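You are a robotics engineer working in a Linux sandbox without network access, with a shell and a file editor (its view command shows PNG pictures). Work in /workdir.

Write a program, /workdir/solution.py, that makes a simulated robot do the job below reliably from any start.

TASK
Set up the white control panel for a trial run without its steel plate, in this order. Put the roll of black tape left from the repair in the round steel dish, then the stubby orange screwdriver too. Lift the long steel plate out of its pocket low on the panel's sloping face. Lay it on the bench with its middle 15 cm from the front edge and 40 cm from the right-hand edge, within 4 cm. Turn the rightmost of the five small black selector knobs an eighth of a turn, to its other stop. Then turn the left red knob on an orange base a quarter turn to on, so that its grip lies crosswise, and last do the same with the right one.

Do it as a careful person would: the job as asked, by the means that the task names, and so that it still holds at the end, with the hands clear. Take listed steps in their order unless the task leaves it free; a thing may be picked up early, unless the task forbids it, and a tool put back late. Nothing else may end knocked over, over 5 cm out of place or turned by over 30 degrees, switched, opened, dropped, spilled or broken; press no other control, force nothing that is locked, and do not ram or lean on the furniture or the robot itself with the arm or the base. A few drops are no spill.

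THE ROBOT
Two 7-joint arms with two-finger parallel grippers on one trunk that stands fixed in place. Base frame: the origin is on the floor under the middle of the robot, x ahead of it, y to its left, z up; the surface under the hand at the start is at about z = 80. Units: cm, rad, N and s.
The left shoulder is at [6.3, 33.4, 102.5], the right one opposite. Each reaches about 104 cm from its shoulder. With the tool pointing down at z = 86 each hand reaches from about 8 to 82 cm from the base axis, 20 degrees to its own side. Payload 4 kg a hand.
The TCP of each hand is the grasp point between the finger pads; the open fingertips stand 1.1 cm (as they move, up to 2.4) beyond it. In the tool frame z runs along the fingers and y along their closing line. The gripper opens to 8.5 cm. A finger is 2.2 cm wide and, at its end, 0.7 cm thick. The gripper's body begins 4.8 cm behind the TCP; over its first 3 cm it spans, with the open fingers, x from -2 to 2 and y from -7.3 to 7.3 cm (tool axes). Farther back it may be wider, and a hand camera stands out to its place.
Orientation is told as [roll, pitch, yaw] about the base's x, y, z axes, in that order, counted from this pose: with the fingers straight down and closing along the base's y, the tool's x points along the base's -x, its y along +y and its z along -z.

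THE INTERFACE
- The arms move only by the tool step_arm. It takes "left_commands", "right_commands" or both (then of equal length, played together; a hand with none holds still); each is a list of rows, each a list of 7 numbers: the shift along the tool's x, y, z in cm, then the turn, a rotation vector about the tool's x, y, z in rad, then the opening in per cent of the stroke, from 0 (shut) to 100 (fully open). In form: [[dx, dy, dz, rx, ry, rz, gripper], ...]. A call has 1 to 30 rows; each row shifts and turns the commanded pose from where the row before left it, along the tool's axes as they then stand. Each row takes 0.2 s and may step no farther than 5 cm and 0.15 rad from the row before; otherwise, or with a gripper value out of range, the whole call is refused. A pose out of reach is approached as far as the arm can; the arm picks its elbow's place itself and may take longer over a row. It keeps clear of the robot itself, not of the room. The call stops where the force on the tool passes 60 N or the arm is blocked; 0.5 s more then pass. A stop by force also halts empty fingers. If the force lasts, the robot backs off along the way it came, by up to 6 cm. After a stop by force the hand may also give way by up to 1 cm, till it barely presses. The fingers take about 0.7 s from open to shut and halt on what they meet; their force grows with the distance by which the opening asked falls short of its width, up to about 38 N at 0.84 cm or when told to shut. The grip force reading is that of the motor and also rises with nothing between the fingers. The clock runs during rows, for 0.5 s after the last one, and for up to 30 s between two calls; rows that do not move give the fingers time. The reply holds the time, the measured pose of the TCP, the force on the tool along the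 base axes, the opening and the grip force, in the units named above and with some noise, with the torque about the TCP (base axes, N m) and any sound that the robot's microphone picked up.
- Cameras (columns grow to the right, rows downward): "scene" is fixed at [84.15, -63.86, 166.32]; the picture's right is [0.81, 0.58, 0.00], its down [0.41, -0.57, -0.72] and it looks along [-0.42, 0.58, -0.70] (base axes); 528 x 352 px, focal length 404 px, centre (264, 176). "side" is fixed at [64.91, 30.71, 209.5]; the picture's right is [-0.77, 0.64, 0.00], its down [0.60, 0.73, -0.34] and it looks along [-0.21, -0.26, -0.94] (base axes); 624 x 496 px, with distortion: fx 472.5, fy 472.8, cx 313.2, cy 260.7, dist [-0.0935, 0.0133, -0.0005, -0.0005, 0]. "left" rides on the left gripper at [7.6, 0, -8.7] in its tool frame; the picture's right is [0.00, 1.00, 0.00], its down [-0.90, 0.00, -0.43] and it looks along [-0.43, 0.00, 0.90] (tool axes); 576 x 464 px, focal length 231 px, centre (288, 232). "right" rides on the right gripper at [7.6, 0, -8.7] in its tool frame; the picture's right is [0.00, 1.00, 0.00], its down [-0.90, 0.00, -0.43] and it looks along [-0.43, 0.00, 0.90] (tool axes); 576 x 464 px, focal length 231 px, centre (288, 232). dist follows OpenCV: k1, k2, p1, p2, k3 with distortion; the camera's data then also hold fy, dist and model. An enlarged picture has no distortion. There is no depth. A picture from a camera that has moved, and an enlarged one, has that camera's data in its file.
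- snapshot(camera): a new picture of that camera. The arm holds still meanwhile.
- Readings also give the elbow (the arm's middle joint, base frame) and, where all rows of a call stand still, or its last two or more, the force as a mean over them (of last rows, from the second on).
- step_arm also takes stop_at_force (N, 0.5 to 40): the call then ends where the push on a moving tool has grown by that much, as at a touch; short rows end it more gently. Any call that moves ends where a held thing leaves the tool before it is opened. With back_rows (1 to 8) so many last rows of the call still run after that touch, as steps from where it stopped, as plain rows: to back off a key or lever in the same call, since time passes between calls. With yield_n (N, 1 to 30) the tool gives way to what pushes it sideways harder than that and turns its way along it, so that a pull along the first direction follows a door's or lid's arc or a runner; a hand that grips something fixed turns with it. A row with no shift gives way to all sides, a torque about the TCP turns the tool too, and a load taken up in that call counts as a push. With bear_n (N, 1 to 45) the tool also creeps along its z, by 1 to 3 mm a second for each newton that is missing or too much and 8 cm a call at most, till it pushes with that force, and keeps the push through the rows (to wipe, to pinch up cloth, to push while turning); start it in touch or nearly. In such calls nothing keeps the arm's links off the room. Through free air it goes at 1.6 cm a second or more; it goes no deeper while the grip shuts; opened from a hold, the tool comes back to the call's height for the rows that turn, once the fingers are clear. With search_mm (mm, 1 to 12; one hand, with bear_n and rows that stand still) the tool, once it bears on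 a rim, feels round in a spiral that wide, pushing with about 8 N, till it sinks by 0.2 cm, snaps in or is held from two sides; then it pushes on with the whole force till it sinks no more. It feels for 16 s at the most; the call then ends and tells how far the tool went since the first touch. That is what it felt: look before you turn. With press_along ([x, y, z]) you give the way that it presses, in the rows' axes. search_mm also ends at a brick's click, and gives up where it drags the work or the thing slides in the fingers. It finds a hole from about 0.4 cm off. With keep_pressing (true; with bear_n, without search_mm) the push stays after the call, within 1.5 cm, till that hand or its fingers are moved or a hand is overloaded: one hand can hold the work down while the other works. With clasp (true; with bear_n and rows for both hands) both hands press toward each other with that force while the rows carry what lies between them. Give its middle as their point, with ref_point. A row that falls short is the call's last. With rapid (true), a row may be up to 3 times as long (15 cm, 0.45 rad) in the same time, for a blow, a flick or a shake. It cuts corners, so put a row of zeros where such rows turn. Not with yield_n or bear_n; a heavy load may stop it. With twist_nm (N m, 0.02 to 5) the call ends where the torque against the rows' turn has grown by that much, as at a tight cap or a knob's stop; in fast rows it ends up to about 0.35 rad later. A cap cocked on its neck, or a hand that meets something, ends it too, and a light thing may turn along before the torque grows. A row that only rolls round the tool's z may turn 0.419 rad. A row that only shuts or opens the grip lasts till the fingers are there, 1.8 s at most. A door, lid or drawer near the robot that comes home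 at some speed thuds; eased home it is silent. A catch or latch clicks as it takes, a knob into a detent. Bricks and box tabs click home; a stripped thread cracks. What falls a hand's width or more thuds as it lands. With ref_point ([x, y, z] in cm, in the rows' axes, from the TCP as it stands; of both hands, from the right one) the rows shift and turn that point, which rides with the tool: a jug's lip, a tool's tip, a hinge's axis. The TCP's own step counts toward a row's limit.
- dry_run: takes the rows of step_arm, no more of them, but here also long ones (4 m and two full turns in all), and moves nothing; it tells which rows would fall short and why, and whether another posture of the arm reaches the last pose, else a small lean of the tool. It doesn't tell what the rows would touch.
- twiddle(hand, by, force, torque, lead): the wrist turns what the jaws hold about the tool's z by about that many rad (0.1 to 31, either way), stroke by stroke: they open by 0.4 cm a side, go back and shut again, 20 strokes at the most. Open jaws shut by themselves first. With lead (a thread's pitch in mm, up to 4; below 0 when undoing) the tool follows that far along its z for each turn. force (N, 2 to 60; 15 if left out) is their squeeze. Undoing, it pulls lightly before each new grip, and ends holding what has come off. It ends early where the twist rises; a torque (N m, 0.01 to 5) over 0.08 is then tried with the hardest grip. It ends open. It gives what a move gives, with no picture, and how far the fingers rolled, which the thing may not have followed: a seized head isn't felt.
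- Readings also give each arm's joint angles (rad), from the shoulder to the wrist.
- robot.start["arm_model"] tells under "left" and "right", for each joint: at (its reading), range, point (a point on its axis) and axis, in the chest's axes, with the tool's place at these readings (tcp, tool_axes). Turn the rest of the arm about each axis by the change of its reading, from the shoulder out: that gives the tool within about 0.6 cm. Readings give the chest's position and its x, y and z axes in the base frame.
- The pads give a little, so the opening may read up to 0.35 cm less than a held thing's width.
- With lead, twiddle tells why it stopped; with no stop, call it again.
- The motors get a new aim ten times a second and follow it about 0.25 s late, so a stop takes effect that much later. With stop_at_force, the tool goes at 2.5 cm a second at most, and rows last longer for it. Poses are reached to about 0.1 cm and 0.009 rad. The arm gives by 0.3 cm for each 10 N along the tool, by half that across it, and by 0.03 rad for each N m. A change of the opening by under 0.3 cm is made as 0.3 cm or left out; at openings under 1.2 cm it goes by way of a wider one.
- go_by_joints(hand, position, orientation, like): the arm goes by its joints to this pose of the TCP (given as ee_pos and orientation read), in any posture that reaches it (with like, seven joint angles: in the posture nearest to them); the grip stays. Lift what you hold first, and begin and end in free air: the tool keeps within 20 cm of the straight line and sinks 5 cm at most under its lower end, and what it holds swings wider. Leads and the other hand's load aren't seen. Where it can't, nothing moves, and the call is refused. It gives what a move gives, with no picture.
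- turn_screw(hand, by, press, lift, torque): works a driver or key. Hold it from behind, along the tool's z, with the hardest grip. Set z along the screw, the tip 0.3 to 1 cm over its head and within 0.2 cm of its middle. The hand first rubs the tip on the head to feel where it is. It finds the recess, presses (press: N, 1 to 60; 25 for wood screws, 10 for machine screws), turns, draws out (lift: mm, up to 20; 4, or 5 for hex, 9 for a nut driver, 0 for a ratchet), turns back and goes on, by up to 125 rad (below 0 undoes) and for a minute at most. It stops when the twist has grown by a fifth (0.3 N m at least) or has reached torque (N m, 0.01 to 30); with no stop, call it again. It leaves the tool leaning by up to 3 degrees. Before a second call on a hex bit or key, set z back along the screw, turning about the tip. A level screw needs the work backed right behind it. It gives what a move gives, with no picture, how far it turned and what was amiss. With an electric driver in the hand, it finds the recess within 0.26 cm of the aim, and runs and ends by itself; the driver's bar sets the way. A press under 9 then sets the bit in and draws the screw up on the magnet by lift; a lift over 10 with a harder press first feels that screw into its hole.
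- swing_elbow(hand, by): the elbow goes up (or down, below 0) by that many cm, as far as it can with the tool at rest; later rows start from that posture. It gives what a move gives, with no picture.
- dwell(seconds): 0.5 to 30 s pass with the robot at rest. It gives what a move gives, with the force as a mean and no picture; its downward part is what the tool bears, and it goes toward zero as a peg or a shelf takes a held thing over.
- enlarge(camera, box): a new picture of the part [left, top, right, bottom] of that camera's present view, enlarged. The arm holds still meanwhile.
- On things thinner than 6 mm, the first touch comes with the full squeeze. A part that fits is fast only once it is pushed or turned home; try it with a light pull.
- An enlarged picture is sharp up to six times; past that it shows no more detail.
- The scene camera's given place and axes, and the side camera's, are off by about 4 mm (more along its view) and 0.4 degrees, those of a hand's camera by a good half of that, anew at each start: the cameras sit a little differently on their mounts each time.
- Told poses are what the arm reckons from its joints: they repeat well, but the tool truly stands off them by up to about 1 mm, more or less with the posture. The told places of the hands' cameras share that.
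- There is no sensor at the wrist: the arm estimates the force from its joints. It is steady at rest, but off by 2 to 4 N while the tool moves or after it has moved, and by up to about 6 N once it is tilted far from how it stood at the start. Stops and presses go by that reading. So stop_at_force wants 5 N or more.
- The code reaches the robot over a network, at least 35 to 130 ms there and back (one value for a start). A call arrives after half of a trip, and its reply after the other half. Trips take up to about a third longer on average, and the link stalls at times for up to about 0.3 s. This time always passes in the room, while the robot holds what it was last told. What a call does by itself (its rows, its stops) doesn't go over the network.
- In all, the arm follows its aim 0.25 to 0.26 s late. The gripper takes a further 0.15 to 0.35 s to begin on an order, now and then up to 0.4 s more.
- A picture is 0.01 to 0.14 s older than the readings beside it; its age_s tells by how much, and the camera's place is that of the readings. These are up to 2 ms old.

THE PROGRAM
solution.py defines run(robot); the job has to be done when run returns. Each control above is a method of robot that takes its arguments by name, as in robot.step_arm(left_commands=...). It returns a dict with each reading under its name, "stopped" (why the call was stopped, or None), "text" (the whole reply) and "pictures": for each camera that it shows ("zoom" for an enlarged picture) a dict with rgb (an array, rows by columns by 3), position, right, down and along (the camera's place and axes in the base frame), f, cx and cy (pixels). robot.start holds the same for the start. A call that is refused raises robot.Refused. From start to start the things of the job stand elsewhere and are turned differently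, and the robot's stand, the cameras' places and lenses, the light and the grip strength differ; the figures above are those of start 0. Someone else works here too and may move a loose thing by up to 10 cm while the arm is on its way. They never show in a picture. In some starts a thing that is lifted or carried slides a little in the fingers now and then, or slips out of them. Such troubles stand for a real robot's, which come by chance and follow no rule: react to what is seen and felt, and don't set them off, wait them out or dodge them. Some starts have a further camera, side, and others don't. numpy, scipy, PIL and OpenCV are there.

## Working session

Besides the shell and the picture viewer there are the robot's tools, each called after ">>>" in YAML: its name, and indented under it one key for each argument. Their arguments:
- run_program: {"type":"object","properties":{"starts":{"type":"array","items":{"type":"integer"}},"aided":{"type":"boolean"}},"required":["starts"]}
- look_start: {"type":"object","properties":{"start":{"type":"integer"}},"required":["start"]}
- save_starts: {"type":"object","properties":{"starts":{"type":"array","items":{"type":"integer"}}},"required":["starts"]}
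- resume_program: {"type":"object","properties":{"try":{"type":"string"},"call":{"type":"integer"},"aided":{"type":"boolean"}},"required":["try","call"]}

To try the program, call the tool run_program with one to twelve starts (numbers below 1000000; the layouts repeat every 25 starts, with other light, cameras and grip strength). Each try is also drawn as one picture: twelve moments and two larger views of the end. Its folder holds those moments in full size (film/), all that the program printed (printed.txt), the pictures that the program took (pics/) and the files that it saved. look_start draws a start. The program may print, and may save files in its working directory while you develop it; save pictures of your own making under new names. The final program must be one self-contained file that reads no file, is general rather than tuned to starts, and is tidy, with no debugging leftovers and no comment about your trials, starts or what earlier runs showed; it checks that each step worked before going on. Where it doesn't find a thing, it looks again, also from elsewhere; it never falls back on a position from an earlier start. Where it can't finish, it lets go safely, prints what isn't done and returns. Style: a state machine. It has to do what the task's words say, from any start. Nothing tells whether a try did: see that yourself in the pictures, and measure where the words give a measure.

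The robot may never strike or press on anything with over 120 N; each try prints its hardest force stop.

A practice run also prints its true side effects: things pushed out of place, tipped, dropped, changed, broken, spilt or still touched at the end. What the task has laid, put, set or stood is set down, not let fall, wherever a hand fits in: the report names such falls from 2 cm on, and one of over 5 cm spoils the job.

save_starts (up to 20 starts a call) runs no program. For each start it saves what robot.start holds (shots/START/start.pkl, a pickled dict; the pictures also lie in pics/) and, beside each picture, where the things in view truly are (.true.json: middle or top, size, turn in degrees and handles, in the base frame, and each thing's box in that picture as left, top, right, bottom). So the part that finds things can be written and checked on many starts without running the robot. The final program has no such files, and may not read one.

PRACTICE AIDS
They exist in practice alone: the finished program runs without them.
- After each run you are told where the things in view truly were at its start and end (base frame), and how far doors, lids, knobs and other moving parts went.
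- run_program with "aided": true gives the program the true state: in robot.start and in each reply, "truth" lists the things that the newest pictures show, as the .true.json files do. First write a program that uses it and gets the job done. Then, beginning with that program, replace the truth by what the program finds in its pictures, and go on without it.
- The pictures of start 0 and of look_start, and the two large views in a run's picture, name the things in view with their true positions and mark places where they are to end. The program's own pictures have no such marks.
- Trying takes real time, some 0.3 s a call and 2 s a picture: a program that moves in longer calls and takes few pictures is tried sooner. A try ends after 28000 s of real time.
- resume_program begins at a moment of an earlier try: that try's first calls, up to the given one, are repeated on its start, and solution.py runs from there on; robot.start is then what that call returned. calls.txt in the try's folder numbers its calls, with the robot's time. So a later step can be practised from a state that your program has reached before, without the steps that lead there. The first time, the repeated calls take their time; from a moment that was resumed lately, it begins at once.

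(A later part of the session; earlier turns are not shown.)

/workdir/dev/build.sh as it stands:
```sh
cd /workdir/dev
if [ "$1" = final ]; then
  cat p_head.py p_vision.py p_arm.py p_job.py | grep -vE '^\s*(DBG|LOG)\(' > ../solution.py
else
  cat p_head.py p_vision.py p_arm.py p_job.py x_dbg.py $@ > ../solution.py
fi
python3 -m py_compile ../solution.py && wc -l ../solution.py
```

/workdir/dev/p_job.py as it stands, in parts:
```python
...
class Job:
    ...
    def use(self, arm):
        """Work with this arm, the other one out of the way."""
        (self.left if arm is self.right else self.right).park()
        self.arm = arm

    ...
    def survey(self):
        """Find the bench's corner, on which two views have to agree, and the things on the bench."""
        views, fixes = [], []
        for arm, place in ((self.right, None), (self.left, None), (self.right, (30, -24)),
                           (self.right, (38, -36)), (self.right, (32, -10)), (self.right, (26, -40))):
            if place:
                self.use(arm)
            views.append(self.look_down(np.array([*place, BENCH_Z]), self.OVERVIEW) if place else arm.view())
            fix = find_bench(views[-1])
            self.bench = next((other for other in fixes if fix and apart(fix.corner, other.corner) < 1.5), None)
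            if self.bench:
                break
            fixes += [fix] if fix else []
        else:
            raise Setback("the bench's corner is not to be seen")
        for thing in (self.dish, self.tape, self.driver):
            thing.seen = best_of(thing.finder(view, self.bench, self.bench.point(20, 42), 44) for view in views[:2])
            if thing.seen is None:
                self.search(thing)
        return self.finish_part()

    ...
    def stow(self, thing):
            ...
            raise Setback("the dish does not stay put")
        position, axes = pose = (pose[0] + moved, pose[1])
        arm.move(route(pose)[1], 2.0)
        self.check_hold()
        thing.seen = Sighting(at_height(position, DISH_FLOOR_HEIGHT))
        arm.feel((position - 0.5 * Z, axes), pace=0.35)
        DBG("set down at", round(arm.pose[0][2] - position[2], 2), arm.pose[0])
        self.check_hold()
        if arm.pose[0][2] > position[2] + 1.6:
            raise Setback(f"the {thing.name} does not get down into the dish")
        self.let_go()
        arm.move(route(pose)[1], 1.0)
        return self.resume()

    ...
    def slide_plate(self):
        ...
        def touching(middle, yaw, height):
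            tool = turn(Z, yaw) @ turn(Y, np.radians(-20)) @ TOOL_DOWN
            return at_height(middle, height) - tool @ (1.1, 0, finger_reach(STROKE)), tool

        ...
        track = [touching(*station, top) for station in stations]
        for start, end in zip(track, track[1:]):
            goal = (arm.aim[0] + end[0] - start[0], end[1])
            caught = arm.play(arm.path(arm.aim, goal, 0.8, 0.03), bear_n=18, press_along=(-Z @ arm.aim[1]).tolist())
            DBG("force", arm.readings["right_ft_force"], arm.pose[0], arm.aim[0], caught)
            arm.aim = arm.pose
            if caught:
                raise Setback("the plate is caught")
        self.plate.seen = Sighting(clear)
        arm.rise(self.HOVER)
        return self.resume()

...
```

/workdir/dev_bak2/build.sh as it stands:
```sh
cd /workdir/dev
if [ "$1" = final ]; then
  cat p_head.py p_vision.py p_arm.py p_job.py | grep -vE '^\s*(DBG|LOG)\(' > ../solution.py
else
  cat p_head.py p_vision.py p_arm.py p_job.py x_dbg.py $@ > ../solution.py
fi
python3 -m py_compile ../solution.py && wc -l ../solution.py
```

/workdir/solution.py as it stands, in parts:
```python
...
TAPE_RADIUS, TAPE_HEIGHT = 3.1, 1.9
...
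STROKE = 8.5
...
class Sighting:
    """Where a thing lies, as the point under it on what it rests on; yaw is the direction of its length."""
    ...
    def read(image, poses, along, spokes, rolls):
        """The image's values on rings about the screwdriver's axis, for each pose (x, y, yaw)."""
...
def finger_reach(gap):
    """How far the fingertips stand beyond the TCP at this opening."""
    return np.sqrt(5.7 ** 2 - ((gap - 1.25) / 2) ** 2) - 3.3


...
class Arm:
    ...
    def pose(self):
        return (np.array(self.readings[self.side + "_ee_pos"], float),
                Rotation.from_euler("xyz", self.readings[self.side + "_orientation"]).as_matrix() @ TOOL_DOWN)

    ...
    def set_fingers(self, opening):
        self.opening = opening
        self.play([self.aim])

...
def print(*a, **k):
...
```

>>> run_program:
  starts: [2,4,6,8,9]

```text
start 2: the program ran to its end; ended at 169 s after 100 calls; force stops 0; side effects: none; picture: runs/016_start2/film.png
truly, at the start (base frame, cm): insulating tape middle [31.3, 23.4, 80.9], turned 175.0 degrees; steel parts dish middle [29.2, -23.4, 82.1], turned 87.0 degrees; stubby screwdriver middle [35.5, 10.7, 81.6], turned 142.0 degrees; steel armature plate middle [63.6, -10.1, 92.0], turned -90.0 degrees; bench front strip top [27.0, 17.0, 80.0], turned -90.0 degrees; fifth selector knob middle [75.0, -18.2, 105.3], turned to 0.0 degrees (shut 0.0, open 45.0); left isolator knob middle [69.0, -9.3, 100.6], turned to 0.0 degrees (shut 0.0, open 90.0); right isolator knob middle [69.1, -17.6, 100.6], turned to 0.0 degrees (shut 0.0, open 90.0); first selector knob middle [75.0, 8.6, 105.3], turned to 0.0 degrees (shut 0.0, open 45.0); second selector knob middle [75.0, 1.9, 105.3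], turned to 0.0 degrees (shut 0.0, open 45.0); mains lead middle [46.9, 16.6, 80.5]; fourth selector knob middle [75.0, -11.5, 105.3], turned to 0.0 degrees (shut 0.0, open 45.0)
truly, at the end (base frame, cm): insulating tape middle [26.4, -22.8, 82.3], turned 156.0 degrees; steel parts dish middle [29.2, -23.4, 82.1], turned 87.0 degrees; stubby screwdriver middle [30.8, -23.6, 83.0], turned 108.0 degrees; steel armature plate middle [29.1, 1.0, 80.5], turned 90.0 degrees; bench front strip top [27.0, 17.0, 80.0], turned -90.0 degrees; fifth selector knob middle [75.0, -18.2, 105.3], turned to 0.0 degrees (shut 0.0, open 45.0); left isolator knob middle [69.0, -9.3, 100.6], turned to 0.0 degrees (shut 0.0, open 90.0); right isolator knob middle [69.1, -17.6, 100.6], turned to 0.0 degrees (shut 0.0, open 90.0); mains lead middle [46.4, 16.6, 80.5]; mains lead connector middle [42.8, 29.4, 81.0], turned 0.0 degrees; bolt middle [22.0, 79.0, 80.9], turned -20.0 degrees; wing nut middle [30.0, 78.5, 81.0], turned -40.0 degrees; nut middle [36.0, 77.0, 80.4], turned -80.0 degrees; sponge middle [45.0, 70.0, 81.6]; mains lead plug middle [48.3, 60.0, 82.5], turned -90.0 degrees; first selector knob middle [75.0, 8.6, 105.3], turned to 0.0 degrees (shut 0.0, open 45.0)
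truly, parts that move: fifth selector knob turns from 0 (shut) to 45 (open) degrees: 0 at the start, 0 to 0 on the way, 0 at the end; left isolator knob turns from 0 (shut) to 90 (open) degrees: 0 at the start, 0 to 0 on the way, 0 at the end; right isolator knob turns from 0 (shut) to 90 (open) degrees: 0 at the start, 0 to 0 on the way, 0 at the end; first selector knob turns from 0 (shut) to 45 (open) degrees: 0 at the start, 0 to 0 on the way, 0 at the end; second selector knob turns from 0 (shut) to 45 (open) degrees: 0 at the start, 0 to 0 on the way, 0 at the end; fourth selector knob turns from 0 (shut) to 45 (open) degrees: 0 at the start, 0 to 0 on the way, 0 at the end; bench socket knob turns from -45 (shut) to 45 (open) degrees: 45 at the start, 45 to 45 on the way, 45 at the end; supply changeover knob turns from -45 (shut) to 45 (open) degrees: -45 at the start, -45 to -45 on the way, -45 at the end
          setback: the right hand has lost what it held
The job is done.

start 4: the program ran to its end; ended at 172 s after 105 calls; force stops 0; side effects: none; picture: runs/016_start4/film.png
truly, at the start (base frame, cm): insulating tape middle [29.4, -2.1, 80.9], turned 79.0 degrees; steel parts dish middle [32.0, -26.1, 82.1], turned 84.0 degrees; stubby screwdriver middle [44.9, -7.1, 81.6], turned -141.0 degrees; steel armature plate middle [73.6, -15.1, 92.0], turned -90.0 degrees; bench front strip top [37.0, 12.0, 80.0], turned -90.0 degrees; fifth selector knob middle [85.0, -23.2, 105.3], turned to 0.0 degrees (shut 0.0, open 45.0); left isolator knob middle [79.0, -14.3, 100.6], turned to 0.0 degrees (shut 0.0, open 90.0); right isolator knob middle [79.1, -22.6, 100.6], turned to 0.0 degrees (shut 0.0, open 90.0)
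truly, at the end (base frame, cm): insulating tape middle [29.4, -25.5, 82.3], turned 57.0 degrees; steel parts dish middle [32.0, -26.1, 82.1], turned 84.0 degrees; stubby screwdriver middle [33.2, -28.1, 83.0], turned -140.0 degrees; steel armature plate middle [39.5, -4.1, 80.5], turned 90.0 degrees; bench front strip top [37.0, 12.0, 80.0], turned -90.0 degrees; fifth selector knob middle [85.0, -23.2, 105.3], turned to 0.0 degrees (shut 0.0, open 45.0); left isolator knob middle [79.0, -14.3, 100.6], turned to 0.0 degrees (shut 0.0, open 90.0); right isolator knob middle [79.1, -22.6, 100.6], turned to 0.0 degrees (shut 0.0, open 90.0); bolt middle [32.0, 74.0, 80.9], turned -20.0 degrees; wing nut middle [40.0, 73.5, 81.0], turned -40.0 degrees; mains lead middle [56.9, 11.6, 80.5]; nut middle [46.0, 72.0, 80.4], turned -80.0 degrees; mains lead connector middle [52.8, 24.4, 81.0], turned 0.0 degrees; sponge middle [55.0, 65.0, 81.6]; duster cloth middle [37.2, 91.8, 80.1], its own corners [[25.4, 102.5, 80.1], [26.4, 80.7, 80.2], [48.3, 81.6, 80.2], [47.4, 103.3, 80.1]], 100% lying open; mains lead plug middle [58.3, 55.0, 82.5], turned -90.0 degrees
truly, parts that move: fifth selector knob turns from 0 (shut) to 45 (open) degrees: 0 at the start, 0 to 0 on the way, 0 at the end; left isolator knob turns from 0 (shut) to 90 (open) degrees: 0 at the start, 0 to 0 on the way, 0 at the end; right isolator knob turns from 0 (shut) to 90 (open) degrees: 0 at the start, 0 to 0 on the way, 0 at the end; supply changeover knob turns from -45 (shut) to 45 (open) degrees: -45 at the start, -45 to -45 on the way, -45 at the end; third selector knob turns from 0 (shut) to 45 (open) degrees: 0 at the start, 0 to 0 on the way, 0 at the end; second selector knob turns from 0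 (shut) to 45 (open) degrees: 0 at the start, 0 to 0 on the way, 0 at the end; fourth selector knob turns from 0 (shut) to 45 (open) degrees: 0 at the start, 0 to 0 on the way, 0 at the end; first selector knob turns from 0 (shut) to 45 (open) degrees: 0 at the start, 0 to 0 on the way, 0 at the end
          setback: the right hand has lost what it held
          setback: the right hand has lost what it held
The job is done.

start 6: the program ran to its end; ended at 180 s after 110 calls; force stops 0; side effects: none; picture: runs/016_start6/film.png
truly, at the start (base frame, cm): insulating tape middle [33.7, 12.0, 80.9], turned 1.0 degrees; steel parts dish middle [30.8, -28.1, 82.1], turned 80.0 degrees; stubby screwdriver middle [36.9, -5.2, 81.6], turned 71.0 degrees; steel armature plate middle [68.6, -20.1, 92.0], turned -90.0 degrees; bench front strip top [32.0, 7.0, 80.0], turned -90.0 degrees; fifth selector knob middle [80.0, -28.2, 105.3], turned to 0.0 degrees (shut 0.0, open 45.0); left isolator knob middle [74.0, -19.3, 100.6], turned to 0.0 degrees (shut 0.0, open 90.0); right isolator knob middle [74.1, -27.6, 100.6], turned to 0.0 degrees (shut 0.0, open 90.0)
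truly, at the end (base frame, cm): insulating tape middle [28.4, -29.7, 82.3], turned 2.0 degrees; steel parts dish middle [30.9, -28.0, 82.1], turned 81.0 degrees; stubby screwdriver middle [31.9, -26.2, 83.0], turned 165.0 degrees; steel armature plate middle [33.8, -8.6, 80.5], turned 90.0 degrees; bench front strip top [32.0, 7.0, 80.0], turned -90.0 degrees; fifth selector knob middle [80.0, -28.2, 105.3], turned to 0.0 degrees (shut 0.0, open 45.0); left isolator knob middle [74.0, -19.3, 100.6], turned to 0.0 degrees (shut 0.0, open 90.0); right isolator knob middle [74.1, -27.6, 100.6], turned to 0.0 degrees (shut 0.0, open 90.0); mains lead middle [51.9, 6.6, 80.5]; bolt middle [27.0, 69.0, 80.9], turned -20.0 degrees; mains lead connector middle [47.8, 19.4, 81.0], turned 0.0 degrees; wing nut middle [35.0, 68.5, 81.0], turned -40.0 degrees; nut middle [41.0, 67.0, 80.4], turned -80.0 degrees; first selector knob middle [80.0, -1.4, 105.3], turned to 0.0 degrees (shut 0.0, open 45.0); second selector knob middle [80.0, -8.1, 105.3], turned to 0.0 degrees (shut 0.0, open 45.0); duster cloth middle [32.2, 86.8, 80.1], its own corners [[20.4, 97.5, 80.1], [21.4, 75.7, 80.2], [43.4, 76.6, 80.2], [42.4, 98.3, 80.1]], 100% lying open
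truly, parts that move: fifth selector knob turns from 0 (shut) to 45 (open) degrees: 0 at the start, 0 to 0 on the way, 0 at the end; left isolator knob turns from 0 (shut) to 90 (open) degrees: 0 at the start, 0 to 0 on the way, 0 at the end; right isolator knob turns from 0 (shut) to 90 (open) degrees: 0 at the start, 0 to 0 on the way, 0 at the end; bench socket knob turns from -45 (shut) to 45 (open) degrees: 45 at the start, 45 to 45 on the way, 45 at the end; supply changeover knob turns from -45 (shut) to 45 (open) degrees: -45 at the start, -45 to -45 on the way, -45 at the end; second selector knob turns from 0 (shut) to 45 (open) degrees: 0 at the start, 0 to 0 on the way, 0 at the end; first selector knob turns from 0 (shut) to 45 (open) degrees: 0 at the start, 0 to 0 on the way, 0 at the end; third selector knob turns from 0 (shut) to 45 (open) degrees: 0 at the start, 0 to 0 on the way, 0 at the end
          setback: the right hand has lost what it held
          setback: the right hand has lost what it held
The job is done.

start 8: the program ran to its end; ended at 195 s after 112 calls; force stops 0; side effects: none; picture: runs/016_start8/film.png
truly, at the start (base frame, cm): insulating tape middle [26.8, 18.3, 80.9], turned -50.0 degrees; steel parts dish middle [37.4, -27.0, 82.1], turned -171.0 degrees; stubby screwdriver middle [38.0, 3.9, 81.6], turned -174.0 degrees; steel armature plate middle [68.6, -10.1, 92.0], turned -90.0 degrees; bench front strip top [32.0, 17.0, 80.0], turned -90.0 degrees; fifth selector knob middle [80.0, -18.2, 105.3], turned to 0.0 degrees (shut 0.0, open 45.0); left isolator knob middle [74.0, -9.3, 100.6], turned to 0.0 degrees (shut 0.0, open 90.0); right isolator knob middle [74.1, -17.6, 100.6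], turned to 0.0 degrees (shut 0.0, open 90.0)
truly, at the end (base frame, cm): insulating tape middle [38.3, -29.9, 82.3], turned -120.0 degrees; steel parts dish middle [37.4, -27.0, 82.1], turned -171.0 degrees; stubby screwdriver middle [35.9, -25.6, 83.0], turned -121.0 degrees; steel armature plate middle [34.2, 0.6, 80.5], turned 91.0 degrees; bench front strip top [32.0, 17.0, 80.0], turned -90.0 degrees; fifth selector knob middle [80.0, -18.2, 105.3], turned to 0.0 degrees (shut 0.0, open 45.0); left isolator knob middle [74.0, -9.3, 100.6], turned to 0.0 degrees (shut 0.0, open 90.0); right isolator knob middle [74.1, -17.6, 100.6], turned to 0.0 degrees (shut 0.0, open 90.0); bolt middle [27.0, 79.0, 80.9], turned -20.0 degrees; wing nut middle [35.0, 78.5, 81.0], turned -40.0 degrees; nut middle [41.0, 77.0, 80.4], turned -80.0 degrees; mains lead middle [51.9, 16.6, 80.5]; sponge middle [50.0, 70.0, 81.6]; mains lead plug middle [53.3, 60.0, 82.5], turned -90.0 degrees; mains lead connector middle [47.8, 29.4, 81.0], turned 0.0 degrees; bench socket knob middle [57.0, 52.5, 83.2], turned to 45.0 degrees (shut -45.0, open 45.0)
truly, parts that move: fifth selector knob turns from 0 (shut) to 45 (open) degrees: 0 at the start, 0 to 0 on the way, 0 at the end; left isolator knob turns from 0 (shut) to 90 (open) degrees: 0 at the start, 0 to 0 on the way, 0 at the end; right isolator knob turns from 0 (shut) to 90 (open) degrees: 0 at the start, 0 to 0 on the way, 0 at the end; bench socket knob turns from -45 (shut) to 45 (open) degrees: 45 at the start, 45 to 45 on the way, 45 at the end; second selector knob turns from 0 (shut) to 45 (open) degrees: 0 at the start, 0 to 0 on the way, 0 at the end; third selector knob turns from 0 (shut) to 45 (open) degrees: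 0 at the start, 0 to 0 on the way, 0 at the end; first selector knob turns from 0 (shut) to 45 (open) degrees: 0 at the start, 0 to 0 on the way, 0 at the end; fourth selector knob turns from 0 (shut) to 45 (open) degrees: 0 at the start, 0 to 0 on the way, 0 at the end
          setback: the right hand has lost what it held
          setback: the right hand has lost what it held
The job is done.

start 9: the program ran to its end; ended at 170 s after 108 calls; force stops 0; side effects: none; picture: runs/016_start9/film.png
truly, at the start (base frame, cm): insulating tape middle [33.5, 29.9, 80.9], turned 152.0 degrees; steel parts dish middle [36.3, -21.4, 82.1], turned 94.0 degrees; stubby screwdriver middle [43.9, 15.8, 81.6], turned -152.0 degrees; steel armature plate middle [73.6, -5.1, 92.0], turned -90.0 degrees; bench front strip top [37.0, 22.0, 80.0], turned -90.0 degrees; fifth selector knob middle [85.0, -13.2, 105.3], turned to 0.0 degrees (shut 0.0, open 45.0); left isolator knob middle [79.0, -4.3, 100.6], turned to 0.0 degrees (shut 0.0, open 90.0); right isolator knob middle [79.1, -12.6, 100.6], turned to 0.0 degrees (shut 0.0, open 90.0)
truly, at the end (base frame, cm): insulating tape middle [35.2, -18.6, 82.3], turned 145.0 degrees; steel parts dish middle [36.3, -21.4, 82.1], turned 94.0 degrees; stubby screwdriver middle [35.7, -23.3, 83.0], turned 162.0 degrees; steel armature plate middle [39.2, 6.2, 80.5], turned 90.0 degrees; bench front strip top [37.0, 22.0, 80.0], turned -90.0 degrees; fifth selector knob middle [85.0, -13.2, 105.3], turned to 0.0 degrees (shut 0.0, open 45.0); left isolator knob middle [79.0, -4.3, 100.6], turned to 0.0 degrees (shut 0.0, open 90.0); right isolator knob middle [79.1, -12.6, 100.6], turned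 to 0.0 degrees (shut 0.0, open 90.0); bolt middle [32.0, 84.0, 80.9], turned -20.0 degrees; mains lead middle [56.7, 21.5, 80.5]; wing nut middle [40.0, 83.5, 81.0], turned -40.0 degrees; nut middle [46.0, 82.0, 80.4], turned -80.0 degrees; mains lead connector middle [52.8, 34.4, 81.0], turned 0.0 degrees; sponge middle [55.0, 75.0, 81.6]; mains lead plug middle [58.3, 65.0, 82.5], turned -90.0 degrees
truly, parts that move: fifth selector knob turns from 0 (shut) to 45 (open) degrees: 0 at the start, 0 to 0 on the way, 0 at the end; left isolator knob turns from 0 (shut) to 90 (open) degrees: 0 at the start, 0 to 0 on the way, 0 at the end; right isolator knob turns from 0 (shut) to 90 (open) degrees: 0 at the start, 0 to 0 on the way, 0 at the end; bench socket knob turns from -45 (shut) to 45 (open) degrees: 45 at the start, 45 to 45 on the way, 45 at the end; supply changeover knob turns from -45 (shut) to 45 (open) degrees: -45 at the start, -45 to -45 on the way, -45 at the end; first selector knob turns from 0 (shut) to 45 (open) degrees: 0 at the start, 0 to 0 on the way, 0 at the end; second selector knob turns from 0 (shut) to 45 (open) degrees: 0 at the start, 0 to 0 on the way, 0 at the end; third selector knob turns from 0 (shut) to 45 (open) degrees: 0 at the start, 0 to 0 on the way, 0 at the end
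          setback: the fingers are 0.0 cm apart, not on the tape
          setback: the right hand has lost what it held
The job is done.
```

```bash
cd /workdir; for s in 2 4 6 8 9; do echo "== $s"; sed -n '/DROPPED/,$p' runs/016_start$s/dbg.txt | grep -vE "~ " | cut -c1-120; done
```

```text
== 2
      . DROPPED at row 11 [56.24, -10.2, 99.65]
          setback: the right hand has lost what it held
 131.9 s  find plate
      . plate 0.66 [ 51.6 -10.2  80. ] False
 134.0 s  pick plate
      . plate 0.69 [ 51.8 -10.2  80. ] False
      . grip 0.2 4.12
 151.1 s  put plate
 165.8 s  find plate
      . plate 0.82 [29.2  0.9 80. ] False
The job is done.
== 4
      . DROPPED at row 13 [60.77, -14.91, 97.81]
          setback: the right hand has lost what it held
 114.9 s  find plate
      . plate 0.72 [ 65.8 -14.7  80. ] False
 116.9 s  slide plate
      . force [1.5, 0.5, 18.1] [ 66.53 -32.65  82.37] [ 66.32998217 -32.89142907  82.51      ] None
      . force [3.5, -0.5, 17.9] [ 60.69 -32.6   82.39] [ 60.66319979 -32.61978933  82.37      ] None
          setback: the right hand has lost what it held
 138.2 s  find plate
      . plate 0.87 [ 60.2 -32.1  80. ] False
 141.8 s  pick plate
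      . plate 0.73 [ 60.5 -32.1  80. ] False
      . grip 0.03 3.81
 153.4 s  put plate
 169.2 s  find plate
      . plate 0.81 [39.4 -4.7 80. ] False
The job is done.
== 6
      . DROPPED at row 16 [52.22, -20.03, 96.75]
          setback: the right hand has lost what it held
 124.9 s  find plate
      . plate 0.53 [ 58.1 -19.7  80. ] False
 126.6 s  slide plate
      . force [-0.2, 7.7, 15.7] [ 59.39 -37.14  82.35] [ 59.05749181 -37.88725925  82.8       ] None
      . force [4.0, 1.5, 19.2] [ 56.3  -37.74  82.37] [ 56.10775194 -37.13917551  82.35      ] None
          setback: the right hand has lost what it held
 147.7 s  find plate
      . plate 0.89 [ 55.9 -37.   80. ] False
 151.0 s  pick plate
      . plate 0.8 [ 56. -37.  80.] False
      . grip -0.03 3.8
 162.3 s  put plate
 177.1 s  find plate
      . plate 0.75 [34.  -8.6 80. ] False
The job is done.
== 8
      . DROPPED at row 17 [52.11, -10.05, 96.64]
          setback: the right hand has lost what it held
 124.0 s  find plate
      . plate 0.52 [ 58.6 -10.2  80. ] False
 125.7 s  slide plate
      . force [-0.6, 8.7, 16.1] [ 59.56 -27.25  82.26] [ 59.38447896 -27.9489407   82.38      ] None
      . force [4.0, 0.9, 18.9] [ 55.99 -28.03  82.23] [ 55.89527063 -27.27764598  82.26      ] None
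          setback: the right hand has lost what it held
 151.9 s  find plate
      . plate 0.82 [ 55.4 -27.7  80. ] False
 155.2 s  pick plate
      . plate 0.81 [ 56. -28.  80.] False
      . grip -0.15 3.8
 175.1 s  put plate
 191.2 s  find plate
      . plate 0.78 [34.  0. 80.] False
The job is done.
== 9
      . DROPPED at row 18 [53.02, -2.13, 94.48]
          setback: the right hand has lost what it held
 130.6 s  find plate
      . plate 0.77 [57.6 -3.2 80. ] False
 132.6 s  pick plate
      . plate 0.69 [57.7 -3.2 80. ] False
      . grip 0.31 3.81
 144.2 s  put plate
 159.4 s  find plate
      . plate 0.81 [39.4  5.7 80. ] False
The job is done.
```

```bash
cd /workdir/dev; python - <<'E'
s=open('p_job.py').read()
def sub(a,b):
    global s
    assert s.count(a)==1,(s.count(a),a)
    s=s.replace(a,b)
sub("        self.use(arm)\n        arm.opening = STROKE\n        beyond","        self.use(arm)\n        arm.opening = STROKE - 1.0\n        beyond")
sub("finger_reach(STROKE)), tool","finger_reach(arm.opening)), tool")
sub("        self.plate.seen = Sighting(clear)\n","        self.plate.seen = Sighting(clear)\n        arm.set_fingers(STROKE)\n")
sub("if arm.pose[0][2] > position[2] + 1.6:","if arm.pose[0][2] > position[2] + TAPE_HEIGHT + 0.2:")
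open('p_job.py','w').write(s)
E
cd ..; grep -h "set down at" runs/01[01356]_*/dbg.txt | awk '{print $5}' | sort -n | sed -n '1,4p;$p' | tr '\n' ' '; grep -h "set down at" runs/01[01356]_*/dbg.txt | awk '{print $5}' | sort -n | tail -6 | tr '\n' ' '; sh dev/build.sh final; awk 'length>120{print FILENAME": "FNR": "length}' solution.py; python -m pyflakes solution.py 2>&1 | head; grep -nE "DBG|LOG|open\(|start [0-9]" solution.py; python - <<'E'
import re,ast
src=open('/workdir/solution.py').read()
t=ast.parse(src)
names=set()
for n in ast.walk(t):
    if isinstance(n,(ast.FunctionDef,ast.ClassDef)): names.add(n.name)
    if isinstance(n,ast.Name) and isinstance(n.ctx,ast.Store): names.add(n.id)
    if isinstance(n,ast.Attribute) and isinstance(n.ctx,ast.Store): names.add(n.attr)
print([n for n in names if len(re.findall(r'\b'+n+r'\b',src))<2])
E
```

```text
-0.2 -0.12 -0.12 -0.12 0.25 0.06 0.07 0.07 0.14 0.15 0.25 1409 ../solution.py
python3.13: No module named pyflakes
['sees']
```

```bash
cd /workdir && grep -n "sees" dev/p_*.py solution.py; cat dev/build.sh; cat dev/p_head.py
```

```text
dev/p_vision.py:112:    def sees(self, points):
solution.py:157:    def sees(self, points):
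cd /workdir/dev
if [ "$1" = final ]; then
  cat p_head.py p_vision.py p_arm.py p_job.py | grep -vE '^\s*(DBG|LOG)\(' > ../solution.py
else
  cat p_head.py p_vision.py p_arm.py p_job.py x_dbg.py $@ > ../solution.py
fi
python3 -m py_compile ../solution.py && wc -l ../solution.py
"""Set up the control panel for a trial run without its steel plate.

A state machine: survey the bench, put the tape and the screwdriver in the dish,
lay the plate on the bench, turn the selector and the two isolators, check it all.
Everything is found with the hand cameras. Lengths are in cm, angles in rad.
"""
import itertools
from collections import Counter, namedtuple

import cv2
import numpy as np
from scipy.optimize import least_squares, minimize
from scipy.spatial.transform import Rotation

X, Y, Z = np.eye(3)
BENCH_Z = 80.0

# Sizes of the things on the bench.
TAPE_RADIUS, TAPE_HEIGHT = 3.1, 1.9
TAPE_CORE = (1.65, 2.05)
DISH_RADIUS, DISH_HEIGHT = 7.35, 4.2
DISH_FLOOR_RADIUS, DISH_FLOOR_HEIGHT = 6.2, 1.4
# The screwdriver is measured from its grip point towards the butt of its handle.
DRIVER_AXIS_HEIGHT, DRIVER_TIP = 1.68, -7.3
DRIVER_PROFILE = np.array([[-3.1, 1.1], [-2.75, 1.35], [-1.95, 1.25], [-1.0, 1.58], [0.2, 1.69],
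                           [1.25, 1.72], [1.8, 1.35], [2.2, 0.0]])
DRIVER_RUBBER = (-1.92, 1.25)
PLATE_LENGTH, PLATE_WIDTH, PLATE_THICKNESS = 18.0, 3.8, 1.1

# The panel, as (up, left) on its face from midway between the two red knobs, and heights over the face.
PANEL_SLOPE = np.radians(44)
LEFT_ISOLATOR, RIGHT_ISOLATOR = (0.0, 4.15), (0.0, -4.15)
SELECTORS = [(7.5, -4.75 + 6.7 * i) for i in range(5)]
POCKET = (-9.88, 3.35)
CUP_RADIUS, CUP_HEIGHT, BAR_HEIGHT, SELECTOR_HEIGHT, PLATE_PROUD = 2.8, 3.35, 3.75, 2.85, 1.85
POINTER = (0.05, 1.1)
# The front right corner of the panel's foot, as (back, left) on the bench from the same point.
PANEL_CORNER = (-11.0, -12.5)

# Where the plate is to lie: from the front edge and from the right-hand edge.
PLATE_GOAL, PLATE_TOLERANCE = (15.0, 40.0), 4.0

# The hand.
STROKE = 8.5
TOOL_DOWN = np.diag([-1.0, 1.0, -1.0])
```

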